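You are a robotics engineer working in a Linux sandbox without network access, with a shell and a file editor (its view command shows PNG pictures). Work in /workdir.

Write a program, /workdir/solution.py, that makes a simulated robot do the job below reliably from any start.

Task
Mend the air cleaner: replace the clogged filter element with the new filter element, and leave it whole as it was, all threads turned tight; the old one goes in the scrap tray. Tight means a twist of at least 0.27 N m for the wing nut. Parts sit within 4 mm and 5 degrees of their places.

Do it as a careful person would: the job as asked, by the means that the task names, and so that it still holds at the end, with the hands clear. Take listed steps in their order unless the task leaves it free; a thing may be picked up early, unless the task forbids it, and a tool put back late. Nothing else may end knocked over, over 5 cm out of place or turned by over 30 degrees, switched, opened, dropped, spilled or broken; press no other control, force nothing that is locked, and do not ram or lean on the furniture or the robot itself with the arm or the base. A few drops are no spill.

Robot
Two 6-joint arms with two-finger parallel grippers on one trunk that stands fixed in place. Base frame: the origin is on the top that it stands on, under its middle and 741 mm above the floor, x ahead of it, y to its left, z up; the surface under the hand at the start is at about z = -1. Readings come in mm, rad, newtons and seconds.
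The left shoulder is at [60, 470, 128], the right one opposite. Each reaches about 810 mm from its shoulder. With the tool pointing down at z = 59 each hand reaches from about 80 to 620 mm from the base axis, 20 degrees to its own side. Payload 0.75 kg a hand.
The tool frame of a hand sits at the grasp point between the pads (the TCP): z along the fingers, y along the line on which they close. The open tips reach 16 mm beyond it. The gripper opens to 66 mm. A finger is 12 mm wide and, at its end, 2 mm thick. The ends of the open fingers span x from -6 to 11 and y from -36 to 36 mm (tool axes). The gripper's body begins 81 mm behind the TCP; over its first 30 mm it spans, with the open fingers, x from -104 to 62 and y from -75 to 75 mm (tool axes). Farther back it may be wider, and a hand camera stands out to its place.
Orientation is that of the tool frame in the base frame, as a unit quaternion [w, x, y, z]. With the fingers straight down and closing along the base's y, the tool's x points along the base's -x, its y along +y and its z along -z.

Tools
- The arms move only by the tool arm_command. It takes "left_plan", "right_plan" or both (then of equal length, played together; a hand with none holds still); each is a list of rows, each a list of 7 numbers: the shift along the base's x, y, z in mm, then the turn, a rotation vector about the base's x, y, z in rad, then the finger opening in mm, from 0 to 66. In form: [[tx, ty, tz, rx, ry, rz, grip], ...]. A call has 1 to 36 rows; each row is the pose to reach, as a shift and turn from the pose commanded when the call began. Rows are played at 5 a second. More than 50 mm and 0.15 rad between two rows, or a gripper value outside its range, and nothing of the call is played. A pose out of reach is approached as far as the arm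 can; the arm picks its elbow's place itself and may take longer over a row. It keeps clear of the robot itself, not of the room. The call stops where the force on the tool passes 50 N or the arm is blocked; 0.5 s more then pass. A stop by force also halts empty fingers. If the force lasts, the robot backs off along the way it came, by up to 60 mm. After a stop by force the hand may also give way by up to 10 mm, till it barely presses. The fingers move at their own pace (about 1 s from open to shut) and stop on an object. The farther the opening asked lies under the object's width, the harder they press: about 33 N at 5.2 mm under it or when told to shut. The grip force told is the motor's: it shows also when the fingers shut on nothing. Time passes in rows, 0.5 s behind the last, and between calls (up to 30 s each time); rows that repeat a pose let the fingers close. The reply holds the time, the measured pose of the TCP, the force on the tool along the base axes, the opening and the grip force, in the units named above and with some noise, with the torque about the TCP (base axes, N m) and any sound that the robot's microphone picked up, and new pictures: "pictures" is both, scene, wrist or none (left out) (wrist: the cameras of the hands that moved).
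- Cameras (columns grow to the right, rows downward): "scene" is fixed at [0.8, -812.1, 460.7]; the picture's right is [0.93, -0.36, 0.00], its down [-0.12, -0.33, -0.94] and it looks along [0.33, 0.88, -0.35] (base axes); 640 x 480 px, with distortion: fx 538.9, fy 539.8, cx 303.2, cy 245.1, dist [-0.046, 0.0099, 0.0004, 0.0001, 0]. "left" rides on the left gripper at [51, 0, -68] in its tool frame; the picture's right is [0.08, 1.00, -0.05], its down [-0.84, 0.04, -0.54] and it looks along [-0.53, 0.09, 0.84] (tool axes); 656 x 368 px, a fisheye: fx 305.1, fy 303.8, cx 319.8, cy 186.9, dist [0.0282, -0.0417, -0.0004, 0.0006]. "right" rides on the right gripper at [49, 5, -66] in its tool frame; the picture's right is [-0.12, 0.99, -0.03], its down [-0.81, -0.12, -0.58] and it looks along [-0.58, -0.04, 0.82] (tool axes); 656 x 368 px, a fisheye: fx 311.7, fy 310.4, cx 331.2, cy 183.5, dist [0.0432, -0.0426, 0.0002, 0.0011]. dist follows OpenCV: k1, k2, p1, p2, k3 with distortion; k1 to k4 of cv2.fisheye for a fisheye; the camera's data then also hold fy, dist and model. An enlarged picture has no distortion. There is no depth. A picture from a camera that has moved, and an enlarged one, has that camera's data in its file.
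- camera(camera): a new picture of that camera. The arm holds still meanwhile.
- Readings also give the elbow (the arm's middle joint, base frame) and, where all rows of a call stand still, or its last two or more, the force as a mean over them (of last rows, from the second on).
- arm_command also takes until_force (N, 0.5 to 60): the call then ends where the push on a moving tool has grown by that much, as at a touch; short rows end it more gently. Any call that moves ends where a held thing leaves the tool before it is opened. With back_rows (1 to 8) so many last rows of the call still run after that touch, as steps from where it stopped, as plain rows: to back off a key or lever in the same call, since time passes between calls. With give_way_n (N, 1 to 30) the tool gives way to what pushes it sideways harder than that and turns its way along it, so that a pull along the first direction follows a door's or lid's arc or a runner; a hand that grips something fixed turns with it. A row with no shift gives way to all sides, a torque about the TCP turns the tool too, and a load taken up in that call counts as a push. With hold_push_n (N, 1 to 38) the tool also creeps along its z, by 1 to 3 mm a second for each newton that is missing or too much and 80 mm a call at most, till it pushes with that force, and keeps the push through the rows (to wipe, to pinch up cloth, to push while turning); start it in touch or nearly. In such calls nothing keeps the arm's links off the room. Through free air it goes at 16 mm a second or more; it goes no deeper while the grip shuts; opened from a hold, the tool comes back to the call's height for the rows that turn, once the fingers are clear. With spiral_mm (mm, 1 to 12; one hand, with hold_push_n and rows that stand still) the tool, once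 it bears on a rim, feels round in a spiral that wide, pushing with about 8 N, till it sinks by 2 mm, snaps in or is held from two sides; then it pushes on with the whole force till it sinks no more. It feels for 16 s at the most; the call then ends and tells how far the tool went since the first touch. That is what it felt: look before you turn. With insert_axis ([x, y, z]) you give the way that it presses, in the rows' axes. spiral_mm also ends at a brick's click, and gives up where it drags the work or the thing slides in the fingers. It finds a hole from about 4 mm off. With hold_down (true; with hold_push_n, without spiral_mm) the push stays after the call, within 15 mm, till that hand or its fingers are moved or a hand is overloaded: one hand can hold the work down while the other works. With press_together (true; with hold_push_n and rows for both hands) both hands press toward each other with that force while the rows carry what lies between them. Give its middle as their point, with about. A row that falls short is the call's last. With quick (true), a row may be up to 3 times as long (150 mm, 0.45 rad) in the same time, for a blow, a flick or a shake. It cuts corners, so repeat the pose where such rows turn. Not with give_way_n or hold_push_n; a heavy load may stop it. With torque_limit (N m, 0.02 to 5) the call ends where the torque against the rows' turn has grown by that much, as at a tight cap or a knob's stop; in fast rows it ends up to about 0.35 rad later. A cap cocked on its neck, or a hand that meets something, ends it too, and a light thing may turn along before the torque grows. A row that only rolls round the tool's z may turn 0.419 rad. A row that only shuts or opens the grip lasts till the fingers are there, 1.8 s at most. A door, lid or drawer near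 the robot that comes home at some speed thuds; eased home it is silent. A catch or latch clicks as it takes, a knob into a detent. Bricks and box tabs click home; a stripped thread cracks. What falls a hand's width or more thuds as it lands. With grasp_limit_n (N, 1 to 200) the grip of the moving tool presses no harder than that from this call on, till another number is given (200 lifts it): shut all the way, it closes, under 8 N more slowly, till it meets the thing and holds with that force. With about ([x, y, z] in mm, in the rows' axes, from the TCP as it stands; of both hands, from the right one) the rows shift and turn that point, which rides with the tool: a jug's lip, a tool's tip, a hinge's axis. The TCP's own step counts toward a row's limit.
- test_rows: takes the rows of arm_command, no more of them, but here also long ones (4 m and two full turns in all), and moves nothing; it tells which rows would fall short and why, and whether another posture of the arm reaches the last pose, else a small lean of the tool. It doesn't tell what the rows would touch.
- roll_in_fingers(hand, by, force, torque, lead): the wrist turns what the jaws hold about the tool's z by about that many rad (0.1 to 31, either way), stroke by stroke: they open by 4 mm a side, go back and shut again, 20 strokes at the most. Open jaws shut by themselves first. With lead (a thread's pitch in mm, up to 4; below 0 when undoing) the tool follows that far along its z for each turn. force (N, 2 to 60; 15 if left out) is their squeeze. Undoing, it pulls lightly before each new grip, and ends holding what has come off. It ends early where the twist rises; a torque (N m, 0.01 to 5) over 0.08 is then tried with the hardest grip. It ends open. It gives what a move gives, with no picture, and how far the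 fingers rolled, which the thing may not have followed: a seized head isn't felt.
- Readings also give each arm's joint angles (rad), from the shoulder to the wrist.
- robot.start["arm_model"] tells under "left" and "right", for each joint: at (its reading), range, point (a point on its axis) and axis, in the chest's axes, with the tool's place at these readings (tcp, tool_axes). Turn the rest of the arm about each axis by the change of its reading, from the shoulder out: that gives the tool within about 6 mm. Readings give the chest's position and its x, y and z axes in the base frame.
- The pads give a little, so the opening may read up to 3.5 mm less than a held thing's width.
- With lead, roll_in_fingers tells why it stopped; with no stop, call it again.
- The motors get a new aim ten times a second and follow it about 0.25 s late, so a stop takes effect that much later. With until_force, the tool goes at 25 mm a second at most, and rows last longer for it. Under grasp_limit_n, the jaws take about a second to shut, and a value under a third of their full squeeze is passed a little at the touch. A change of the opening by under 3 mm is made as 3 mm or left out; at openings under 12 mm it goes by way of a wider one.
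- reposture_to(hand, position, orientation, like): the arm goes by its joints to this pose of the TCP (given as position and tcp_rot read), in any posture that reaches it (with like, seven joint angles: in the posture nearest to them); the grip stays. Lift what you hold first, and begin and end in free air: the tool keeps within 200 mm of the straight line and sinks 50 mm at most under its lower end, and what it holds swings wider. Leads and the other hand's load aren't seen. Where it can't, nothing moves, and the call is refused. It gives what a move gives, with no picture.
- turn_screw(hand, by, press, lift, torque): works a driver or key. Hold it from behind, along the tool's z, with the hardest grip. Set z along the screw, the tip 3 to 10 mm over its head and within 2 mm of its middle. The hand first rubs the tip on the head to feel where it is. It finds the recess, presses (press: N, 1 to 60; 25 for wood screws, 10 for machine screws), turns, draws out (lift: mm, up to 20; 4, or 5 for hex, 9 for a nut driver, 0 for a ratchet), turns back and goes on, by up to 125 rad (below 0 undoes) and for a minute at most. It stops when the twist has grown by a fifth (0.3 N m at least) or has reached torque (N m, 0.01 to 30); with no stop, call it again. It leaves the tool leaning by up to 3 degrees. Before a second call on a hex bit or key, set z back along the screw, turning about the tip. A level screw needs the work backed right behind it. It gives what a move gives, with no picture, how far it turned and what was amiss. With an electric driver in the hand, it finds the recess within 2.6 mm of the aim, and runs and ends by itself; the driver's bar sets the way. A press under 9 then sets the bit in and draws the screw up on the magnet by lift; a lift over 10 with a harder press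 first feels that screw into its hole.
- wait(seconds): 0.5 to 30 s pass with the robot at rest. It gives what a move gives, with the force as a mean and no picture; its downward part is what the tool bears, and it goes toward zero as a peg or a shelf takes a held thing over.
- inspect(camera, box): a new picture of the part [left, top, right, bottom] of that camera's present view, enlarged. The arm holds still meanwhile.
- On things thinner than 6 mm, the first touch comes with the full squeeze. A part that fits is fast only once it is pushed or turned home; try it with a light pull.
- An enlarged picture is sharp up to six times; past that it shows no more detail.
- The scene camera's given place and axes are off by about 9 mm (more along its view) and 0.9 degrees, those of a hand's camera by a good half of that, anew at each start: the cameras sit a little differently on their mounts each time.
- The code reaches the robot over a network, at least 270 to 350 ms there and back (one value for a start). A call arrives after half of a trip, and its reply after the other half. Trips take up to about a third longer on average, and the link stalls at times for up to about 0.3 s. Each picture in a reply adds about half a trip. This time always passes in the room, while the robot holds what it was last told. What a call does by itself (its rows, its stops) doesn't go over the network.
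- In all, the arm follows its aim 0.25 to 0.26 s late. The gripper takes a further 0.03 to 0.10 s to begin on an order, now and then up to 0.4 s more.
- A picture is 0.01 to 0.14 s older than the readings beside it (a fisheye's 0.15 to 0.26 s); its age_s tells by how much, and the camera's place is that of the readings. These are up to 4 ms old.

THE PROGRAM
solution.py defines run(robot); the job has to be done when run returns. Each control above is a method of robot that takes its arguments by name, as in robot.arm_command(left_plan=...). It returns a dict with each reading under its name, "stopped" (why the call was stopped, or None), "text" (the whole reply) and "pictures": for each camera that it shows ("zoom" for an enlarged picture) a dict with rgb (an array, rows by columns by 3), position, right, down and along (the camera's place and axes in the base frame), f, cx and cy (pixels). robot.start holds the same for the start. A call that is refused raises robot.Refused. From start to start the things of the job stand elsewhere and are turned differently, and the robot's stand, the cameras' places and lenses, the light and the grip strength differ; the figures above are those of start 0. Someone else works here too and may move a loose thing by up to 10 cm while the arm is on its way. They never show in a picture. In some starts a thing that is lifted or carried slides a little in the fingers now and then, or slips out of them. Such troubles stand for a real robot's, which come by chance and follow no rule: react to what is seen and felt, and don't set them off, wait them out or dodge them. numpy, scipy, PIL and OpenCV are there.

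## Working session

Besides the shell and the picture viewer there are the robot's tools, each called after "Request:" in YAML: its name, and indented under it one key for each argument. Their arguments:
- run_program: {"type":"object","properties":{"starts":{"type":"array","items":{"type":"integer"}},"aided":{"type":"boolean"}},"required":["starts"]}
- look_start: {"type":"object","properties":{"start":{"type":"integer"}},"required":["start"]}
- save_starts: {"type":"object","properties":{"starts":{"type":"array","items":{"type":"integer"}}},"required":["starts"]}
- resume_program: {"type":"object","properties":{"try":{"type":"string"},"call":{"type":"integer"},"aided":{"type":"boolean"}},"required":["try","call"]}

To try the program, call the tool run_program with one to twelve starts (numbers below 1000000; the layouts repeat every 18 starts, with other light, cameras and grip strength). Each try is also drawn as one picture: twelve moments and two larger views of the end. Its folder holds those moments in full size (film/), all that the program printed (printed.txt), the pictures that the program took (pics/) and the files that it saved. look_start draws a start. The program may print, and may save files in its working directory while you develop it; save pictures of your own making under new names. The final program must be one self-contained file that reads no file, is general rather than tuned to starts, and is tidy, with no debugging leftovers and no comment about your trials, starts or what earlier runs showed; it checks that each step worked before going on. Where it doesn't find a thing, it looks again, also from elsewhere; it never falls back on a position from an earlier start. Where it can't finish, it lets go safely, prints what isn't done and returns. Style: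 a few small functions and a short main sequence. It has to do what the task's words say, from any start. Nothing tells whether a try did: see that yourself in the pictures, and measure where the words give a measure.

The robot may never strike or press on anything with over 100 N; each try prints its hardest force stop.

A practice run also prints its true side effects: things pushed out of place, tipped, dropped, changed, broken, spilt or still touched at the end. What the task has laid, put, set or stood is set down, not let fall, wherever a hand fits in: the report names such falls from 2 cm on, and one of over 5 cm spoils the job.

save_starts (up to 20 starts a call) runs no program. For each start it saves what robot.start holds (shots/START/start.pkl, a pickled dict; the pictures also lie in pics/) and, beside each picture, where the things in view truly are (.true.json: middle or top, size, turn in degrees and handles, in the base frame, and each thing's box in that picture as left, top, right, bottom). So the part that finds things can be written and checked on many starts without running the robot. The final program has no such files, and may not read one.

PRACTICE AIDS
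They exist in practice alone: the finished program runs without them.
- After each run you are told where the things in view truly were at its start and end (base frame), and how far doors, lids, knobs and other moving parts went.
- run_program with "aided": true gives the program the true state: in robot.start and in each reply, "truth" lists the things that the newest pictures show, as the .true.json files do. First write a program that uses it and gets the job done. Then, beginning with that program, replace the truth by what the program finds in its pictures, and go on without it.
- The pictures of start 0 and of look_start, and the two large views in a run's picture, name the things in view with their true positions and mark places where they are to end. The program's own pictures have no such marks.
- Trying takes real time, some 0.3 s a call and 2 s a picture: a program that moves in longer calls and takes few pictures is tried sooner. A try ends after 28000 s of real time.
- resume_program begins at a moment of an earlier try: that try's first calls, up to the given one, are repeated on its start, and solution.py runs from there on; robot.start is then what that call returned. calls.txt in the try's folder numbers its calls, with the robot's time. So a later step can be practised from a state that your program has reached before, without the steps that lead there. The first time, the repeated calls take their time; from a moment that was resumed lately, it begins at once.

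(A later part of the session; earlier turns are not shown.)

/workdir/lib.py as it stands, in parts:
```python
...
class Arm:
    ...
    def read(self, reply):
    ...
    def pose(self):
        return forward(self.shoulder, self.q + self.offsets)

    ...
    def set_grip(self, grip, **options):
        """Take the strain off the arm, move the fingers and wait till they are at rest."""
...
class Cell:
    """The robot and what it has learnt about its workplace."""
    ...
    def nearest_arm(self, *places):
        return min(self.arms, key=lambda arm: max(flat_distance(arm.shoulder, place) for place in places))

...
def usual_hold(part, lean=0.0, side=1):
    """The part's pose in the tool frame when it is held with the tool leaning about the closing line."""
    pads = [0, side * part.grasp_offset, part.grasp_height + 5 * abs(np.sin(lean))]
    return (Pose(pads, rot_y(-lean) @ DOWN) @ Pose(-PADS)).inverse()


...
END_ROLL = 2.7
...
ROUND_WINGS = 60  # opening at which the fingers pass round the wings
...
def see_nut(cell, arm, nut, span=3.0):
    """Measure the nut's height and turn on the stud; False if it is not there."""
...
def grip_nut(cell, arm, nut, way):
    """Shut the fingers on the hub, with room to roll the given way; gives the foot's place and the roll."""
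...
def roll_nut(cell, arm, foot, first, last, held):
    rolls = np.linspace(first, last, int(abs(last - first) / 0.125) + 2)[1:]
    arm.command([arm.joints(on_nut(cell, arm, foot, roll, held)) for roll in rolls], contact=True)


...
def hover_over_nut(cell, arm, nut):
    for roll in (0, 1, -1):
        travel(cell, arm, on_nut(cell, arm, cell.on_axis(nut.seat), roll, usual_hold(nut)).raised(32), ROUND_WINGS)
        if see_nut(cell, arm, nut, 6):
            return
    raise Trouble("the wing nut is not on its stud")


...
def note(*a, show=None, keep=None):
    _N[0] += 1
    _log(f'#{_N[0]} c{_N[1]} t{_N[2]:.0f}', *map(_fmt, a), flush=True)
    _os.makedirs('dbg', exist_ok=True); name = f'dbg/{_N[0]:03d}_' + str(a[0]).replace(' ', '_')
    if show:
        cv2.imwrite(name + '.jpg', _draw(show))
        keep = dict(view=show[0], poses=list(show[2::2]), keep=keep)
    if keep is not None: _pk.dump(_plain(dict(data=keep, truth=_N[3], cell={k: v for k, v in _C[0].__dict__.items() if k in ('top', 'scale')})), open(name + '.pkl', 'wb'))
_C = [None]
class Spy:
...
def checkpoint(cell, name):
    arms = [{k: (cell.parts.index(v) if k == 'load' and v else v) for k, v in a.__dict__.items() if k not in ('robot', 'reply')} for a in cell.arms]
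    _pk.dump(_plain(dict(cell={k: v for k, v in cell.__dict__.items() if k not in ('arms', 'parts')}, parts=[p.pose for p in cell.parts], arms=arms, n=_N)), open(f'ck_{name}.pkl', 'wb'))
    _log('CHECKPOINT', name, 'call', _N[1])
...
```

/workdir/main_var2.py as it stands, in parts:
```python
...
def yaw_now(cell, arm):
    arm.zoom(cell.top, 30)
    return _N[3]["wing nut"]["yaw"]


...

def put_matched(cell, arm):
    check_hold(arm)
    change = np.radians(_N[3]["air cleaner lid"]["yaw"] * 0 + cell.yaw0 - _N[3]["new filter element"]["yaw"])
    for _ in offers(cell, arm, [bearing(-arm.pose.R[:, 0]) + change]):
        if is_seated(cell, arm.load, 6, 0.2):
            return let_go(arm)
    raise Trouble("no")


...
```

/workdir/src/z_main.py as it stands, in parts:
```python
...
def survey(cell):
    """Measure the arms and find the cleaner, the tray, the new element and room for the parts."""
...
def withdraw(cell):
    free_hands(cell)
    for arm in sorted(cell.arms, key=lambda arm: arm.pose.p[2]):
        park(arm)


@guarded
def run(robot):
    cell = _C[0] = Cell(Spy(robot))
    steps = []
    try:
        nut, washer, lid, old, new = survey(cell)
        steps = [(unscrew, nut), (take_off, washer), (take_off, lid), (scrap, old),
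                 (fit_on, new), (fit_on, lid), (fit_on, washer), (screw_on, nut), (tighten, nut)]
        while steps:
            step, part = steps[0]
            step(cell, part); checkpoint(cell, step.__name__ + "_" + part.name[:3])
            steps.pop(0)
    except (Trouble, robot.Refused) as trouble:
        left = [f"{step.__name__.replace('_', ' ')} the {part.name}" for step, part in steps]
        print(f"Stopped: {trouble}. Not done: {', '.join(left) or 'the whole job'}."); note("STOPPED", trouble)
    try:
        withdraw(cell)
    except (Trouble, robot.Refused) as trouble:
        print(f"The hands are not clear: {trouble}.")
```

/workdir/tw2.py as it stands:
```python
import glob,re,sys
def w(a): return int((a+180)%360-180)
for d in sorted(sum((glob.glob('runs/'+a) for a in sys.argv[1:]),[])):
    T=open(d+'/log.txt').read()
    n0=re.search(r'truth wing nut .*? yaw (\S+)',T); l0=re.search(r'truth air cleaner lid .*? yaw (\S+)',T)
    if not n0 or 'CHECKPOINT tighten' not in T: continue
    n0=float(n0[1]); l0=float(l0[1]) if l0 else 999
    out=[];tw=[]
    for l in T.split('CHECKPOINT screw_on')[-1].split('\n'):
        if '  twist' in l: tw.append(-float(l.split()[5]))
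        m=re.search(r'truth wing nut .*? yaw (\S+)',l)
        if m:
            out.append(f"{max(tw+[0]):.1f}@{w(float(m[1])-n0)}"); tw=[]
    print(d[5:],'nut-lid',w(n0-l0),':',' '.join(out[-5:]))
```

Request:
run_program:
  starts: [18,36,54,0,49,67]
  aided: true

```text
start 18: the program ran to its end; ended at 1536 s after 927 calls; force stops 0; side effects: ac nut was turned back after it was tightened; picture: runs/032_start18/film.png
truly, at the start (base frame, mm): new filter element middle [195.0, -300.0, 18.0], turned 165.0 degrees; air cleaner lid middle [359.0, -46.0, 116.0], turned -101.0 degrees; sealing washer middle [359.0, -46.0, 133.0], turned -101.0 degrees; wing nut middle [359.0, -46.0, 146.0], turned -101.0 degrees; clogged filter element middle [359.0, -46.0, 91.0], turned -101.0 degrees; scrap top [385.0, 304.0, 3.0], turned -114.0 degrees; scrap tray middle [385.0, 304.0, 16.0], turned -114.0 degrees; air cleaner leaflet middle [596.0, -249.0, 133.0], turned -103.0 degrees
truly, at the end (base frame, mm): new filter element middle [359.0, -45.0, 91.0], turned 180.0 degrees; air cleaner lid middle [359.0, -45.0, 116.0], turned -105.0 degrees; sealing washer middle [359.0, -46.0, 133.0], turned -103.0 degrees; wing nut middle [359.0, -46.0, 147.0], turned 159.0 degrees; clogged filter element middle [392.0, 304.0, 23.0], turned -12.0 degrees; scrap top [385.0, 304.0, 3.0], turned -114.0 degrees; scrap tray middle [385.0, 304.0, 16.0], turned -114.0 degrees
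variant A

start 36: the program ran to its end; ended at 1178 s after 745 calls; force stops 0; side effects: ac nut was turned back after it was tightened; picture: runs/032_start36/film.png
truly, at the start (base frame, mm): new filter element middle [195.0, -300.0, 18.0], turned 165.0 degrees; air cleaner lid middle [359.0, -46.0, 116.0], turned -101.0 degrees; sealing washer middle [359.0, -46.0, 133.0], turned -101.0 degrees; wing nut middle [359.0, -46.0, 146.0], turned -101.0 degrees; clogged filter element middle [359.0, -46.0, 91.0], turned -101.0 degrees; scrap top [385.0, 304.0, 3.0], turned -114.0 degrees; scrap tray middle [385.0, 304.0, 16.0], turned -114.0 degrees; air cleaner leaflet middle [596.0, -249.0, 133.0], turned -103.0 degrees
truly, at the end (base frame, mm): new filter element middle [360.0, -45.0, 91.0], turned 175.0 degrees; air cleaner lid middle [360.0, -45.0, 116.0], turned -101.0 degrees; sealing washer middle [326.0, -325.0, 3.0], turned -141.0 degrees; wing nut middle [359.0, -46.0, 147.0], turned 171.0 degrees; clogged filter element middle [391.0, 298.0, 23.0], turned -150.0 degrees; scrap top [385.0, 304.0, 3.0], turned -114.0 degrees; scrap tray middle [385.0, 304.0, 16.0], turned -114.0 degrees
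variant D

start 54: the program ran to its end; ended at 994 s after 585 calls; force stops 0; side effects: ac nut was turned back after it was tightened; picture: runs/032_start54/film.png
truly, at the start (base frame, mm): new filter element middle [195.0, -300.0, 18.0], turned 165.0 degrees; air cleaner lid middle [359.0, -46.0, 116.0], turned -101.0 degrees; sealing washer middle [359.0, -46.0, 133.0], turned -101.0 degrees; wing nut middle [359.0, -46.0, 146.0], turned -101.0 degrees; clogged filter element middle [359.0, -46.0, 91.0], turned -101.0 degrees; scrap top [385.0, 304.0, 3.0], turned -114.0 degrees; air cleaner leaflet middle [596.0, -249.0, 133.0], turned -103.0 degrees; scrap tray middle [385.0, 304.0, 16.0], turned -114.0 degrees
truly, at the end (base frame, mm): new filter element middle [195.0, -300.0, 18.0], turned 165.0 degrees; air cleaner lid middle [359.0, -46.0, 116.0], turned -101.0 degrees; sealing washer middle [333.0, -320.0, 3.0], turned -109.0 degrees; wing nut middle [359.0, -46.0, 147.0], turned -8.0 degrees; clogged filter element middle [359.0, -46.0, 91.0], turned -101.0 degrees; scrap top [385.0, 304.0, 3.0], turned -114.0 degrees; scrap tray middle [385.0, 304.0, 16.0], turned -114.0 degrees
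variant C

start 0: the program ran to its end; ended at 1041 s after 662 calls; force stops 0; side effects: ac nut was turned back after it was tightened; picture: runs/032_start0/film.png
truly, at the start (base frame, mm): new filter element middle [195.0, -300.0, 18.0], turned 165.0 degrees; air cleaner lid middle [359.0, -46.0, 116.0], turned -101.0 degrees; sealing washer middle [359.0, -46.0, 133.0], turned -101.0 degrees; wing nut middle [359.0, -46.0, 146.0], turned -101.0 degrees; clogged filter element middle [359.0, -46.0, 91.0], turned -101.0 degrees; scrap top [385.0, 304.0, 3.0], turned -114.0 degrees; scrap tray middle [385.0, 304.0, 16.0], turned -114.0 degrees; air cleaner leaflet middle [596.0, -249.0, 133.0], turned -103.0 degrees
truly, at the end (base frame, mm): new filter element middle [195.0, -300.0, 18.0], turned 165.0 degrees; air cleaner lid middle [164.0, -110.0, 12.0], turned -153.0 degrees; sealing washer middle [328.0, -321.0, 3.0], turned -96.0 degrees; wing nut middle [359.0, -46.0, 147.0], turned 143.0 degrees; clogged filter element middle [393.0, 304.0, 23.0], turned -12.0 degrees; scrap top [385.0, 304.0, 3.0], turned -114.0 degrees; scrap tray middle [385.0, 304.0, 16.0], turned -114.0 degrees
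variant B

start 49: the program ran to its end; ended at 1435 s after 906 calls; force stops 0; side effects: ac nut was turned back after it was tightened; picture: runs/032_start49/film.png
truly, at the start (base frame, mm): new filter element middle [291.0, 293.0, 13.0], turned -26.0 degrees; air cleaner lid middle [271.0, -45.0, 123.0], turned -101.0 degrees; sealing washer middle [271.0, -45.0, 142.0], turned -101.0 degrees; wing nut middle [271.0, -45.0, 158.0], turned -101.0 degrees; clogged filter element middle [271.0, -45.0, 94.0], turned -101.0 degrees; scrap top [155.0, -241.0, -6.0], turned -94.0 degrees; air cleaner leaflet middle [500.0, -346.0, 129.0], turned -100.0 degrees; scrap tray middle [155.0, -241.0, 6.0], turned -94.0 degrees
truly, at the end (base frame, mm): new filter element middle [271.0, -45.0, 94.0], turned -107.0 degrees; air cleaner lid middle [272.0, -44.0, 123.0], turned -100.0 degrees; sealing washer middle [271.0, -44.0, 142.0], turned -99.0 degrees; wing nut middle [271.0, -45.0, 158.0], turned 173.0 degrees; clogged filter element middle [161.0, -244.0, 16.0], turned -104.0 degrees; scrap top [155.0, -241.0, -6.0], turned -94.0 degrees; scrap tray middle [155.0, -241.0, 6.0], turned -94.0 degrees; air cleaner leaflet middle [500.0, -346.0, 129.0], turned -100.0 degrees
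variant E

start 67: the program ran to its end; ended at 1441 s after 890 calls; force stops 0; side effects: ac nut was turned back after it was tightened; picture: runs/032_start67/film.png
truly, at the start (base frame, mm): new filter element middle [291.0, 293.0, 13.0], turned -26.0 degrees; air cleaner lid middle [271.0, -45.0, 123.0], turned -101.0 degrees; sealing washer middle [271.0, -45.0, 142.0], turned -101.0 degrees; wing nut middle [271.0, -45.0, 158.0], turned -101.0 degrees; clogged filter element middle [271.0, -45.0, 94.0], turned -101.0 degrees; scrap top [155.0, -241.0, -6.0], turned -94.0 degrees; scrap tray middle [155.0, -241.0, 6.0], turned -94.0 degrees; air cleaner leaflet middle [500.0, -346.0, 129.0], turned -100.0 degrees
truly, at the end (base frame, mm): new filter element middle [270.0, -45.0, 94.0], turned -87.0 degrees; air cleaner lid middle [270.0, -44.0, 123.0], turned -96.0 degrees; sealing washer middle [271.0, -45.0, 142.0], turned -97.0 degrees; wing nut middle [271.0, -45.0, 158.0], turned -174.0 degrees; clogged filter element middle [160.0, -241.0, 16.0], turned -100.0 degrees; scrap top [155.0, -241.0, -6.0], turned -94.0 degrees; scrap tray middle [155.0, -241.0, 6.0], turned -94.0 degrees; air cleaner leaflet middle [500.0, -346.0, 129.0], turned -100.0 degrees
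variant A
```

```bash
cd /workdir; for s in 0 54 36 18 49 67; do echo "== $s"; grep "PROBE" runs/032_start$s/log.txt | head -1| sed 's/^#[0-9]* //' | cut -c1-250; done; python3 tw2.py '032_*' 2>&1| cut -c1-120;  sed -i 's/out\[-5:\]/out[-8:]/' tw2.py; python3 tw2.py '032_*' '031_start[01]' '031_start13' 2>&1| cut -c1-120; python3 turns.py '032_*' '031_*' | cut -c1-66; for s in 0 54 36 18; do grep -B1 "offered wing" runs/032_start$s/log.txt | head -1; done
```

```text
== 0
c595 t979 PROBE B back y-49 24@-49 28@-49 23@-49 20@-49 14@-49 16@-49 30@-47 32@-42 23@-37 15@-32 14@-27 7@-23 6@-18 7@-13 6@-8 7@-4 5@1 7@5 8@10 4@15 7@19 4@24 7@28 7@33 open 12.7
== 54
c519 t928 PROBE C back y132 21@135 23@140 16@144 13@149 10@153 9@158 7@163 4@167 6@172 2@177 4@-179 6@-174 5@-170 5@-165 5@-160 5@-156 8@-151 7@-147 10@-142 5@-138 4@-133 7@-128 6@-124 8@-119 open 11.9
== 36
c679 t1116 PROBE D back y-48 26@-45 26@-40 23@-36 15@-31 11@-26 8@-21 10@-17 8@-12 9@-8 7@-3 7@1 5@6 10@10 10@15 5@19 9@24 7@29 3@34 3@38 8@43 4@47 6@52 5@56 3@61 open 11.9
== 18
c802 t1401 PROBE A back y-137 31@-137 30@-137 28@-137 24@-137 18@-136 16@-136 42@-136 54@-135 74@-132 113@-129 64@-124 68@-118 107@-115 84@-110 100@-105 40@-99 50@-95 70@-91 48@-85 61@-81 52@-76 45@-71 40@-66 38@-62 open 12.8
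== 49
c781 t1313 PROBE E back y-121 43@-121 49@-121 49@-120 44@-120 43@-119 32@-119 33@-119 48@-119 74@-118 28@-111 45@-107 15@-101 41@-97 10@-91 8@-87 85@-86 11@-79 72@-77 62@-71 73@-68 61@-63 43@-57 16@-51 9@-46 open 14.6
== 67
c767 t1318 PROBE A back y-108 27@-108 34@-108 33@-108 25@-108 23@-107 21@-107 16@-107 59@-107 68@-105 120@-103 123@-98 101@-93 76@-84 0@-79 6@-74 5@-69 1@-65 4@-60 10@-56 1@-51 4@-46 7@-42 2@-37 3@-33 open 14.3
032_start0 nut-lid 0 : 0.0@-177 1.2@52 1.2@52 0.0@134 0.0@-116
032_start18 nut-lid 0 : 1.3@-33 1.4@-36 0.0@40 0.0@150 0.0@-100
032_start36 nut-lid 0 : 0.0@-178 1.5@53 1.1@53 0.0@162 0.0@-88
032_start49 nut-lid 0 : 1.4@-18 1.1@-20 0.0@55 0.0@165 0.0@-86
032_start54 nut-lid -20 : 0.0@3 1.6@-127 1.6@-127 0.0@-18 0.0@93
032_start67 nut-lid -1 : 1.1@-6 1.3@-7 0.0@68 0.0@178 0.0@-73
031_start0 nut-lid 0 : 0.0@-177 0.0@3 0.0@-177 0.0@3 0.0@-177 1.2@52 1.1@52 0.0@131
031_start13 nut-lid 0 : 0.0@-169 0.0@10 0.0@-169 0.0@11 0.0@-170 1.1@67 1.6@67 0.0@176
032_start0 nut-lid 0 : 0.0@3 0.0@-177 0.0@3 0.0@-177 1.2@52 1.2@52 0.0@134 0.0@-116
032_start18 nut-lid 0 : 0.0@3 0.0@-177 0.5@34 1.3@-33 1.4@-36 0.0@40 0.0@150 0.0@-100
032_start36 nut-lid 0 : 0.0@2 0.0@-178 0.0@2 0.0@-178 1.5@53 1.1@53 0.0@162 0.0@-88
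032_start49 nut-lid 0 : 0.0@-170 0.5@29 1.1@0 1.4@-18 1.1@-20 0.0@55 0.0@165 0.0@-86
032_start54 nut-lid -20 : 0.0@-177 0.0@2 0.0@-178 0.0@3 1.6@-127 1.6@-127 0.0@-18 0.0@93
032_start67 nut-lid -1 : 0.0@10 0.0@-170 0.4@42 1.1@-6 1.3@-7 0.0@68 0.0@178 0.0@-73
L0  031   0 size 129.6 short   0  off 4.37..+.5  on 4.72 tw 1.2  o
L0  031  18 size 129.6 short   1  off 4.37..+.5  on 4.72 tw 1.6  o
L0  031  36 size 129.5 short   0  off 4.37..+.5  on 4.72 tw 1.5  o
L0  031  54 size 129.7 short  -1  off 4.36..+.5  on 4.72 tw 1.8  o
L0  032   0 size 129.4 short   0  off 4.36..+.5  on 4.72 tw 1.2  o
L0  032  18 size 129.6 short   0  off 4.37..+.5  on 4.97 tw 1.4  o
L0  032  36 size 129.5 short   0  off 4.37..+.5  on 4.72 tw 1.5  o
L0  032  54 size 129.7 short   0  off 4.37..+.5  on 4.72 tw 1.6  o
L2  031  38 size 145.5 short  55  off 4.03..+.5  on 5.38 tw 1.5  o
L13 031  13 size 146.8 short   0  off 4.39..+.5  on 4.70 tw 1.6  o
L13 031  49 size 147.1 short   0  off 4.39..+.5  on 4.70 tw 1.2  o
L13 031  67 size 146.9 short  -1  off 4.38..+.5  on 4.98 tw 1.6  o
L13 032  49 size 147.2 short   0  off 4.39..+.5  on 4.94 tw 1.4  o
L13 032  67 size 146.8 short  -1  off 4.31..+.5  on 4.91 tw 1.3  o
   truth wing nut [359.0, -46.0, 150.0] yaw -149.0 tilt 0 [141.0, 160.0]
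   truth wing nut [359.0, -46.0, 150.0] yaw 31.0 tilt 0 [141.0, 160.0]
   truth wing nut [359.0, -46.0, 150.0] yaw -149.0 tilt 0 [141.0, 160.0]
   truth wing nut [359.0, -46.0, 150.0] yaw -149.0 tilt 0 [141.0, 160.0]
```

```bash
cd /workdir; for r in 031_start13 032_start67 032_start49 031_start0 032_start18; do echo "== $r"; sed -n '/CHECKPOINT screw_on/,/CHECKPOINT tighten/p' runs/$r/log.txt | awk '/  twist/{printf "%s:%d ", $5,-100*$6} /gripped/{printf "\n[%s] ", $6} /truth wing/{printf "=> y%s", $8}' | tail -n +9 | cut -c1-330; echo; done; for s in 67 49 18; do grep PROBE runs/032_start$s/log.txt | sed -n 2p | cut -c18-220; done
```

```text
== 031_start13
[-0.45] 1.65:33 1.71:33 1.77:24 1.83:23 1.89:19 1.95:22 2.01:19 2.07:20 2.13:32 2.19:40 2.25:44 2.31:50 2.37:63 2.43:114 => y-34.0
[-1.43] -1.08:23 -1.02:23 -0.96:13 -0.9:14 -0.84:43 -0.78:94 -0.72:75 -0.66:162 => y-34.0

== 032_start67
[-0.45] 1.65:16 1.71:7 1.77:2 1.83:22 1.89:24 1.95:28 2.01:26 2.07:36 2.13:38 2.19:32 2.25:28 2.31:10 2.37:25 2.43:23 2.49:22 2.55:13 2.61:31 2.67:43 2.7:13 => y-59.0
[-0.99] -0.64:24 -0.58:24 -0.52:23 -0.46:17 -0.4:19 -0.34:23 -0.28:30 -0.22:34 -0.16:60 -0.1:64 -0.04:67 0.02:93 0.08:60 0.14:88 0.2:86 0.26:51 0.32:20 0.38:30 0.44:92 0.5:109 => y-107.0
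[-0.16] 0.19:24 0.25:25 0.31:16 0.37:11 0.43:19 0.49:76 0.55:134 => y-108.0

== 032_start49
[-0.43] 1.67:18 1.73:14 1.79:21 1.85:19 1.91:37 1.97:9 2.03:13 2.09:7 2.15:11 2.21:5 2.27:43 2.33:51 2.39:23 2.45:54 2.51:45 2.57:9 2.63:39 2.69:37 2.7:39 => y-72.0
[-0.76] -0.41:36 -0.35:23 -0.29:8 -0.23:11 -0.17:17 -0.11:21 -0.05:23 0.01:42 0.07:33 0.13:28 0.19:31 0.25:30 0.31:74 0.37:85 0.43:112 => y-101.0
[-0.26] 0.09:42 0.15:40 0.21:34 0.27:34 0.33:66 0.39:80 0.45:28 0.51:44 0.57:82 0.63:54 0.69:94 0.75:135 => y-119.0
[0.06] 0.41:38 0.47:39 0.53:33 0.59:35 0.65:66 0.71:79 0.77:107 => y-121.0

== 031_start0
[-0.45] 1.65:28 1.71:28 1.77:30 1.83:25 1.89:23 1.95:16 2.01:12 2.07:14 2.13:15 2.19:26 2.25:30 2.31:34 2.37:41 2.43:43 2.49:74 2.55:121 => y-49.0
[-1.29] -0.59:112 => y-49.0

== 032_start18
[-0.45] 2.0:31 2.06:26 2.12:26 2.18:26 2.24:27 2.3:9 2.36:10 2.42:20 2.48:8 2.54:16 2.6:40 2.66:46 2.7:48 => y-67.0
[-0.98] -0.63:22 -0.57:11 -0.51:10 -0.45:11 -0.39:7 -0.33:6 -0.27:20 -0.21:14 -0.15:16 -0.09:49 -0.03:49 0.03:40 0.09:50 0.15:62 0.21:69 0.27:71 0.33:66 0.39:90 0.45:71 0.51:71 0.57:61 0.63:51 0.69:54 0.75:71 0.81:128 => y-134.0
[0.17] 0.52:21 0.58:17 0.64:10 0.7:28 0.76:55 0.82:71 0.88:100 0.94:136 => y-137.0

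ROBE A back y-33 1@-28 5@-24 6@-19 5@-14 6@-10 6@-5 7@-1 8@4 6@8 8@13 10@18 5@22 8@27 8@31 8@36 7@41 7@45 8@50 7@54 3@59 10@63 6@68 11@73 4@77 open 13.8
ROBE E back y-46 7@-42 6@-37 9@-33 11@-28 10@-23 3@-19 4@-14 9@-10 11@-5 6@-1 12@4 9@8 8@13 10@18 8@22 7@27 10@31 6@36 12@41 7@45 9@50 5@54 8@59 10@63 open 13.7
ROBE A back y-61 25@-58 9@-53 9@-49 14@-44 18@-40 8@-35 10@-30 8@-26 8@-21 7@-16 7@-12 4@-7 4@-2 4@3 7@7 9@12 8@16 6@21 5@25 9@30 7@35 5@39 10@44 7@48 open 12.1
```

```bash
cd /workdir && python3 - <<'E'
s=open('/workdir/main_var2.py').read()
s=s[:s.index('def put_matched')]+'''
@guarded
def run(robot):
    n = 0
    while True:
        try: _os.mkdir(f"/workdir/var/{n}"); break
        except FileExistsError: n += 1
    cell = _C[0] = Cell(Spy(robot))
    nut, washer, lid, old, new = survey(cell)
    arm = cell.nearest_arm(cell.top)
    target = [-90, -25, -10, 0, 12, 25, 45, 60][n % 8]
    L, stop = (4.70 * 360, -34) if new.pose.p[1] > 0 else (4.72 * 360, -49)
    for step, part in [(unscrew, nut), (take_off, washer), (take_off, lid), (scrap, old), (fit_on, new), (fit_on, lid), (fit_on, washer), (screw_on, nut)]:
        step(cell, part); checkpoint(cell, step.__name__ + "_" + part.name[:3])
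    hover_over_nut(cell, arm, nut)
    y = yaw_now(cell, arm)
    past = 292 - L
    past += (stop - y - past + 90) % 180 - 90
    most = 0
    while past < target - 2:
        foot, roll = grip_nut(cell, arm, nut, 1)
        out = []
        while roll < END_ROLL and past < target - 2 and arm.opening < 22:
            goal = min(END_ROLL, roll + max(0.06, np.radians(min(target, -40) - past - 10)))
            roll_nut(cell, arm, foot, roll, goal, usual_hold(nut)); roll = goal
            now = yaw_now(cell, arm); past += (y - now + 20) % 360 - 20; y = now
            most = max(most, -arm.twist); out.append(f"{-100 * arm.twist:.0f}@{past:.0f}")
        note("STROKE", *out)
        arm.set_grip(ROUND_WINGS)
        if not see_nut(cell, arm, nut): hover_over_nut(cell, arm, nut)
    now = yaw_now(cell, arm); past += (y - now + 20) % 360 - 20
    print("past the old seat", round(past), "twist", round(most, 2))
    for i in range(2):
        foot, roll = grip_nut(cell, arm, nut, -1)
        roll_nut(cell, arm, foot, roll, -END_ROLL, usual_hold(nut))
        arm.set_grip(ROUND_WINGS)
        if not see_nut(cell, arm, nut): hover_over_nut(cell, arm, nut)
    withdraw(cell)
'''
open('/workdir/src/z_main.py','w').write(s); open('/workdir/main_var3.py','w').write(s)
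E
./build.sh && cp main_full.py src/z_main.py; rm -rf var; mkdir var
```

```text
(no output)
```

Request:
run_program:
  starts: [18,36,54,0,49,67,13,31]
  aided: true

```text
start 18: the program ran to its end; ended at 1249 s after 671 calls; force stops 0; side effects: ac nut was turned back after it was tightened; picture: runs/033_start18/film.png
truly, at the start (base frame, mm): new filter element middle [195.0, -300.0, 18.0], turned 165.0 degrees; air cleaner lid middle [359.0, -46.0, 116.0], turned -101.0 degrees; sealing washer middle [359.0, -46.0, 133.0], turned -101.0 degrees; wing nut middle [359.0, -46.0, 146.0], turned -101.0 degrees; clogged filter element middle [359.0, -46.0, 91.0], turned -101.0 degrees; scrap top [385.0, 304.0, 3.0], turned -114.0 degrees; scrap tray middle [385.0, 304.0, 16.0], turned -114.0 degrees; air cleaner leaflet middle [596.0, -249.0, 133.0], turned -103.0 degrees
truly, at the end (base frame, mm): new filter element middle [360.0, -44.0, 91.0], turned 169.0 degrees; air cleaner lid middle [360.0, -45.0, 116.0], turned 93.0 degrees; sealing washer middle [359.0, -46.0, 133.0], turned 111.0 degrees; wing nut middle [359.0, -46.0, 147.0], turned 31.0 degrees; clogged filter element middle [391.0, 306.0, 23.0], turned -11.0 degrees; scrap top [385.0, 304.0, 3.0], turned -114.0 degrees; scrap tray middle [385.0, 304.0, 16.0], turned -114.0 degrees
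past the old seat -26 twist 0.11

start 36: the program ran to its end; ended at 1183 s after 705 calls; force stops 0; side effects: ac nut was turned back after it was tightened; picture: runs/033_start36/film.png
truly, at the start (base frame, mm): new filter element middle [195.0, -300.0, 18.0], turned 165.0 degrees; air cleaner lid middle [359.0, -46.0, 116.0], turned -101.0 degrees; sealing washer middle [359.0, -46.0, 133.0], turned -101.0 degrees; wing nut middle [359.0, -46.0, 146.0], turned -101.0 degrees; clogged filter element middle [359.0, -46.0, 91.0], turned -101.0 degrees; scrap top [385.0, 304.0, 3.0], turned -114.0 degrees; scrap tray middle [385.0, 304.0, 16.0], turned -114.0 degrees; air cleaner leaflet middle [596.0, -249.0, 133.0], turned -103.0 degrees
truly, at the end (base frame, mm): new filter element middle [359.0, -45.0, 91.0], turned 176.0 degrees; air cleaner lid middle [359.0, -45.0, 116.0], turned -101.0 degrees; sealing washer middle [359.0, -45.0, 133.0], turned -81.0 degrees; wing nut middle [359.0, -46.0, 147.0], turned -149.0 degrees; clogged filter element middle [391.0, 297.0, 23.0], turned -150.0 degrees; scrap top [385.0, 304.0, 3.0], turned -114.0 degrees; scrap tray middle [385.0, 304.0, 16.0], turned -114.0 degrees
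past the old seat 62 twist 1.12

start 54: the program ran to its end; ended at 1150 s after 645 calls; force stops 0; side effects: ac nut was turned back after it was tightened; picture: runs/033_start54/film.png
truly, at the start (base frame, mm): new filter element middle [195.0, -300.0, 18.0], turned 165.0 degrees; air cleaner lid middle [359.0, -46.0, 116.0], turned -101.0 degrees; sealing washer middle [359.0, -46.0, 133.0], turned -101.0 degrees; wing nut middle [359.0, -46.0, 146.0], turned -101.0 degrees; clogged filter element middle [359.0, -46.0, 91.0], turned -101.0 degrees; scrap top [385.0, 304.0, 3.0], turned -114.0 degrees; air cleaner leaflet middle [596.0, -249.0, 133.0], turned -103.0 degrees; scrap tray middle [385.0, 304.0, 16.0], turned -114.0 degrees
truly, at the end (base frame, mm): new filter element middle [359.0, -45.0, 91.0], turned -172.0 degrees; air cleaner lid middle [360.0, -46.0, 116.0], turned -101.0 degrees; sealing washer middle [359.0, -45.0, 133.0], turned 107.0 degrees; wing nut middle [359.0, -46.0, 147.0], turned 31.0 degrees; clogged filter element middle [392.0, 304.0, 23.0], turned 8.0 degrees; scrap top [385.0, 304.0, 3.0], turned -114.0 degrees; scrap tray middle [385.0, 304.0, 16.0], turned -114.0 degrees
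past the old seat -12 twist 0.09

start 0: the program ran to its end; ended at 1134 s after 669 calls; force stops 0; side effects: ac nut was turned back after it was tightened; picture: runs/033_start0/film.png
truly, at the start (base frame, mm): new filter element middle [195.0, -300.0, 18.0], turned 165.0 degrees; air cleaner lid middle [359.0, -46.0, 116.0], turned -101.0 degrees; sealing washer middle [359.0, -46.0, 133.0], turned -101.0 degrees; wing nut middle [359.0, -46.0, 146.0], turned -101.0 degrees; clogged filter element middle [359.0, -46.0, 91.0], turned -101.0 degrees; scrap top [385.0, 304.0, 3.0], turned -114.0 degrees; scrap tray middle [385.0, 304.0, 16.0], turned -114.0 degrees; air cleaner leaflet middle [596.0, -249.0, 133.0], turned -103.0 degrees
truly, at the end (base frame, mm): new filter element middle [358.0, -45.0, 91.0], turned 177.0 degrees; air cleaner lid middle [358.0, -46.0, 116.0], turned -103.0 degrees; sealing washer middle [359.0, -46.0, 133.0], turned -25.0 degrees; wing nut middle [359.0, -46.0, 147.0], turned 30.0 degrees; clogged filter element middle [394.0, 301.0, 23.0], turned -13.0 degrees; scrap top [385.0, 304.0, 3.0], turned -114.0 degrees; scrap tray middle [385.0, 304.0, 16.0], turned -114.0 degrees
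past the old seat 23 twist 0.24

start 49: the program ran to its end; ended at 1137 s after 618 calls; force stops 0; side effects: ac nut was turned back after it was tightened; picture: runs/033_start49/film.png
truly, at the start (base frame, mm): new filter element middle [291.0, 293.0, 13.0], turned -26.0 degrees; air cleaner lid middle [271.0, -45.0, 123.0], turned -101.0 degrees; sealing washer middle [271.0, -45.0, 142.0], turned -101.0 degrees; wing nut middle [271.0, -45.0, 158.0], turned -101.0 degrees; clogged filter element middle [271.0, -45.0, 94.0], turned -101.0 degrees; scrap top [155.0, -241.0, -6.0], turned -94.0 degrees; air cleaner leaflet middle [500.0, -346.0, 129.0], turned -100.0 degrees; scrap tray middle [155.0, -241.0, 6.0], turned -94.0 degrees
truly, at the end (base frame, mm): new filter element middle [271.0, -46.0, 94.0], turned -116.0 degrees; air cleaner lid middle [271.0, -44.0, 123.0], turned -101.0 degrees; sealing washer middle [271.0, -45.0, 142.0], turned -110.0 degrees; wing nut middle [271.0, -45.0, 159.0], turned 38.0 degrees; clogged filter element middle [161.0, -241.0, 16.0], turned -100.0 degrees; scrap top [155.0, -241.0, -6.0], turned -94.0 degrees; scrap tray middle [155.0, -241.0, 6.0], turned -94.0 degrees; air cleaner leaflet middle [500.0, -346.0, 129.0], turned -100.0 degrees
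past the old seat -89 twist 0.11

start 67: the program ran to its end; ended at 1281 s after 734 calls; force stops 0; side effects: ac nut was turned back after it was tightened; picture: runs/033_start67/film.png
truly, at the start (base frame, mm): new filter element middle [291.0, 293.0, 13.0], turned -26.0 degrees; air cleaner lid middle [271.0, -45.0, 123.0], turned -101.0 degrees; sealing washer middle [271.0, -45.0, 142.0], turned -101.0 degrees; wing nut middle [271.0, -45.0, 158.0], turned -101.0 degrees; clogged filter element middle [271.0, -45.0, 94.0], turned -101.0 degrees; scrap top [155.0, -241.0, -6.0], turned -94.0 degrees; scrap tray middle [155.0, -241.0, 6.0], turned -94.0 degrees; air cleaner leaflet middle [500.0, -346.0, 129.0], turned -100.0 degrees
truly, at the end (base frame, mm): new filter element middle [271.0, -45.0, 94.0], turned -77.0 degrees; air cleaner lid middle [271.0, -44.0, 123.0], turned -100.0 degrees; sealing washer middle [271.0, -44.0, 142.0], turned 74.0 degrees; wing nut middle [271.0, -45.0, 159.0], turned 38.0 degrees; clogged filter element middle [160.0, -243.0, 16.0], turned -98.0 degrees; scrap top [155.0, -241.0, -6.0], turned -94.0 degrees; scrap tray middle [155.0, -241.0, 6.0], turned -94.0 degrees; air cleaner leaflet middle [500.0, -346.0, 129.0], turned -100.0 degrees
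past the old seat 46 twist 0.62

start 13: the program ran to its end; ended at 1177 s after 673 calls; force stops 0; side effects: ac nut was turned back after it was tightened; picture: runs/033_start13/film.png
truly, at the start (base frame, mm): new filter element middle [291.0, 294.0, 13.0], turned -26.0 degrees; air cleaner lid middle [271.0, -44.0, 123.0], turned -101.0 degrees; sealing washer middle [271.0, -44.0, 142.0], turned -101.0 degrees; wing nut middle [271.0, -44.0, 158.0], turned -101.0 degrees; clogged filter element middle [271.0, -44.0, 94.0], turned -101.0 degrees; scrap top [155.0, -241.0, -6.0], turned -94.0 degrees; scrap tray middle [155.0, -241.0, 6.0], turned -94.0 degrees; air cleaner leaflet middle [500.0, -346.0, 129.0], turned -100.0 degrees
truly, at the end (base frame, mm): new filter element middle [269.0, -46.0, 94.0], turned -119.0 degrees; air cleaner lid middle [270.0, -44.0, 123.0], turned -101.0 degrees; sealing washer middle [271.0, -44.0, 142.0], turned -98.0 degrees; wing nut middle [271.0, -44.0, 159.0], turned 38.0 degrees; clogged filter element middle [159.0, -243.0, 16.0], turned -100.0 degrees; scrap top [155.0, -241.0, -6.0], turned -94.0 degrees; scrap tray middle [155.0, -241.0, 6.0], turned -94.0 degrees; air cleaner leaflet middle [500.0, -346.0, 129.0], turned -100.0 degrees
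past the old seat 13 twist 0.28

start 31: the program ran to its end; ended at 1187 s after 659 calls; force stops 0; side effects: ac nut was turned back after it was tightened; picture: runs/033_start31/film.png
truly, at the start (base frame, mm): new filter element middle [291.0, 293.0, 13.0], turned -26.0 degrees; air cleaner lid middle [271.0, -45.0, 123.0], turned -101.0 degrees; sealing washer middle [271.0, -45.0, 142.0], turned -101.0 degrees; wing nut middle [271.0, -45.0, 158.0], turned -101.0 degrees; clogged filter element middle [271.0, -45.0, 94.0], turned -101.0 degrees; scrap top [155.0, -241.0, -6.0], turned -94.0 degrees; scrap tray middle [155.0, -241.0, 6.0], turned -94.0 degrees; air cleaner leaflet middle [500.0, -346.0, 129.0], turned -100.0 degrees
truly, at the end (base frame, mm): new filter element middle [270.0, -46.0, 94.0], turned -79.0 degrees; air cleaner lid middle [271.0, -44.0, 123.0], turned -100.0 degrees; sealing washer middle [270.0, -45.0, 142.0], turned -100.0 degrees; wing nut middle [271.0, -45.0, 159.0], turned 38.0 degrees; clogged filter element middle [160.0, -240.0, 16.0], turned -95.0 degrees; scrap top [155.0, -240.0, -6.0], turned -94.0 degrees; scrap tray middle [155.0, -240.0, 6.0], turned -94.0 degrees; air cleaner leaflet middle [500.0, -346.0, 129.0], turned -100.0 degrees
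past the old seat -1 twist 0.23
```

```bash
cd /workdir && ls && ls src
```

```text
__pycache__
build.sh
cam.py
catch.py
dbg.py
depth.py
e1.py
e2.py
e3.py
e4.py
e5.py
e6.py
e7.py
e8.py
e9.py
ed.py
final.py
final_v1.py
final_v2.py
fit0.py
fit1.py
fit2.py
geo.py
geo2.py
geo3.py
kin.py
lg.sh
lib.py
main_back.py
main_drop.py
main_full.py
main_probe.py
main_var.py
main_var2.py
main_var3.py
mont.py
pics
plot.py
pulls.py
runs
seq.py
shots
solution.py
src
src_v22
src_v24
src_v26
src_v27
start0
summ.py
t1.py
t10.py
t11.py
t12.py
t2.py
t3.py
t4.py
t5.py
t6.py
t7.py
t8.py
t9.py
tr.py
turns.py
tw.py
tw2.py
tz.py
var
a_base.py
b_see.py
c_kin.py
d_find.py
e_cell.py
f_handle.py
g_nut.py
y_debug.py
z_main.py
```

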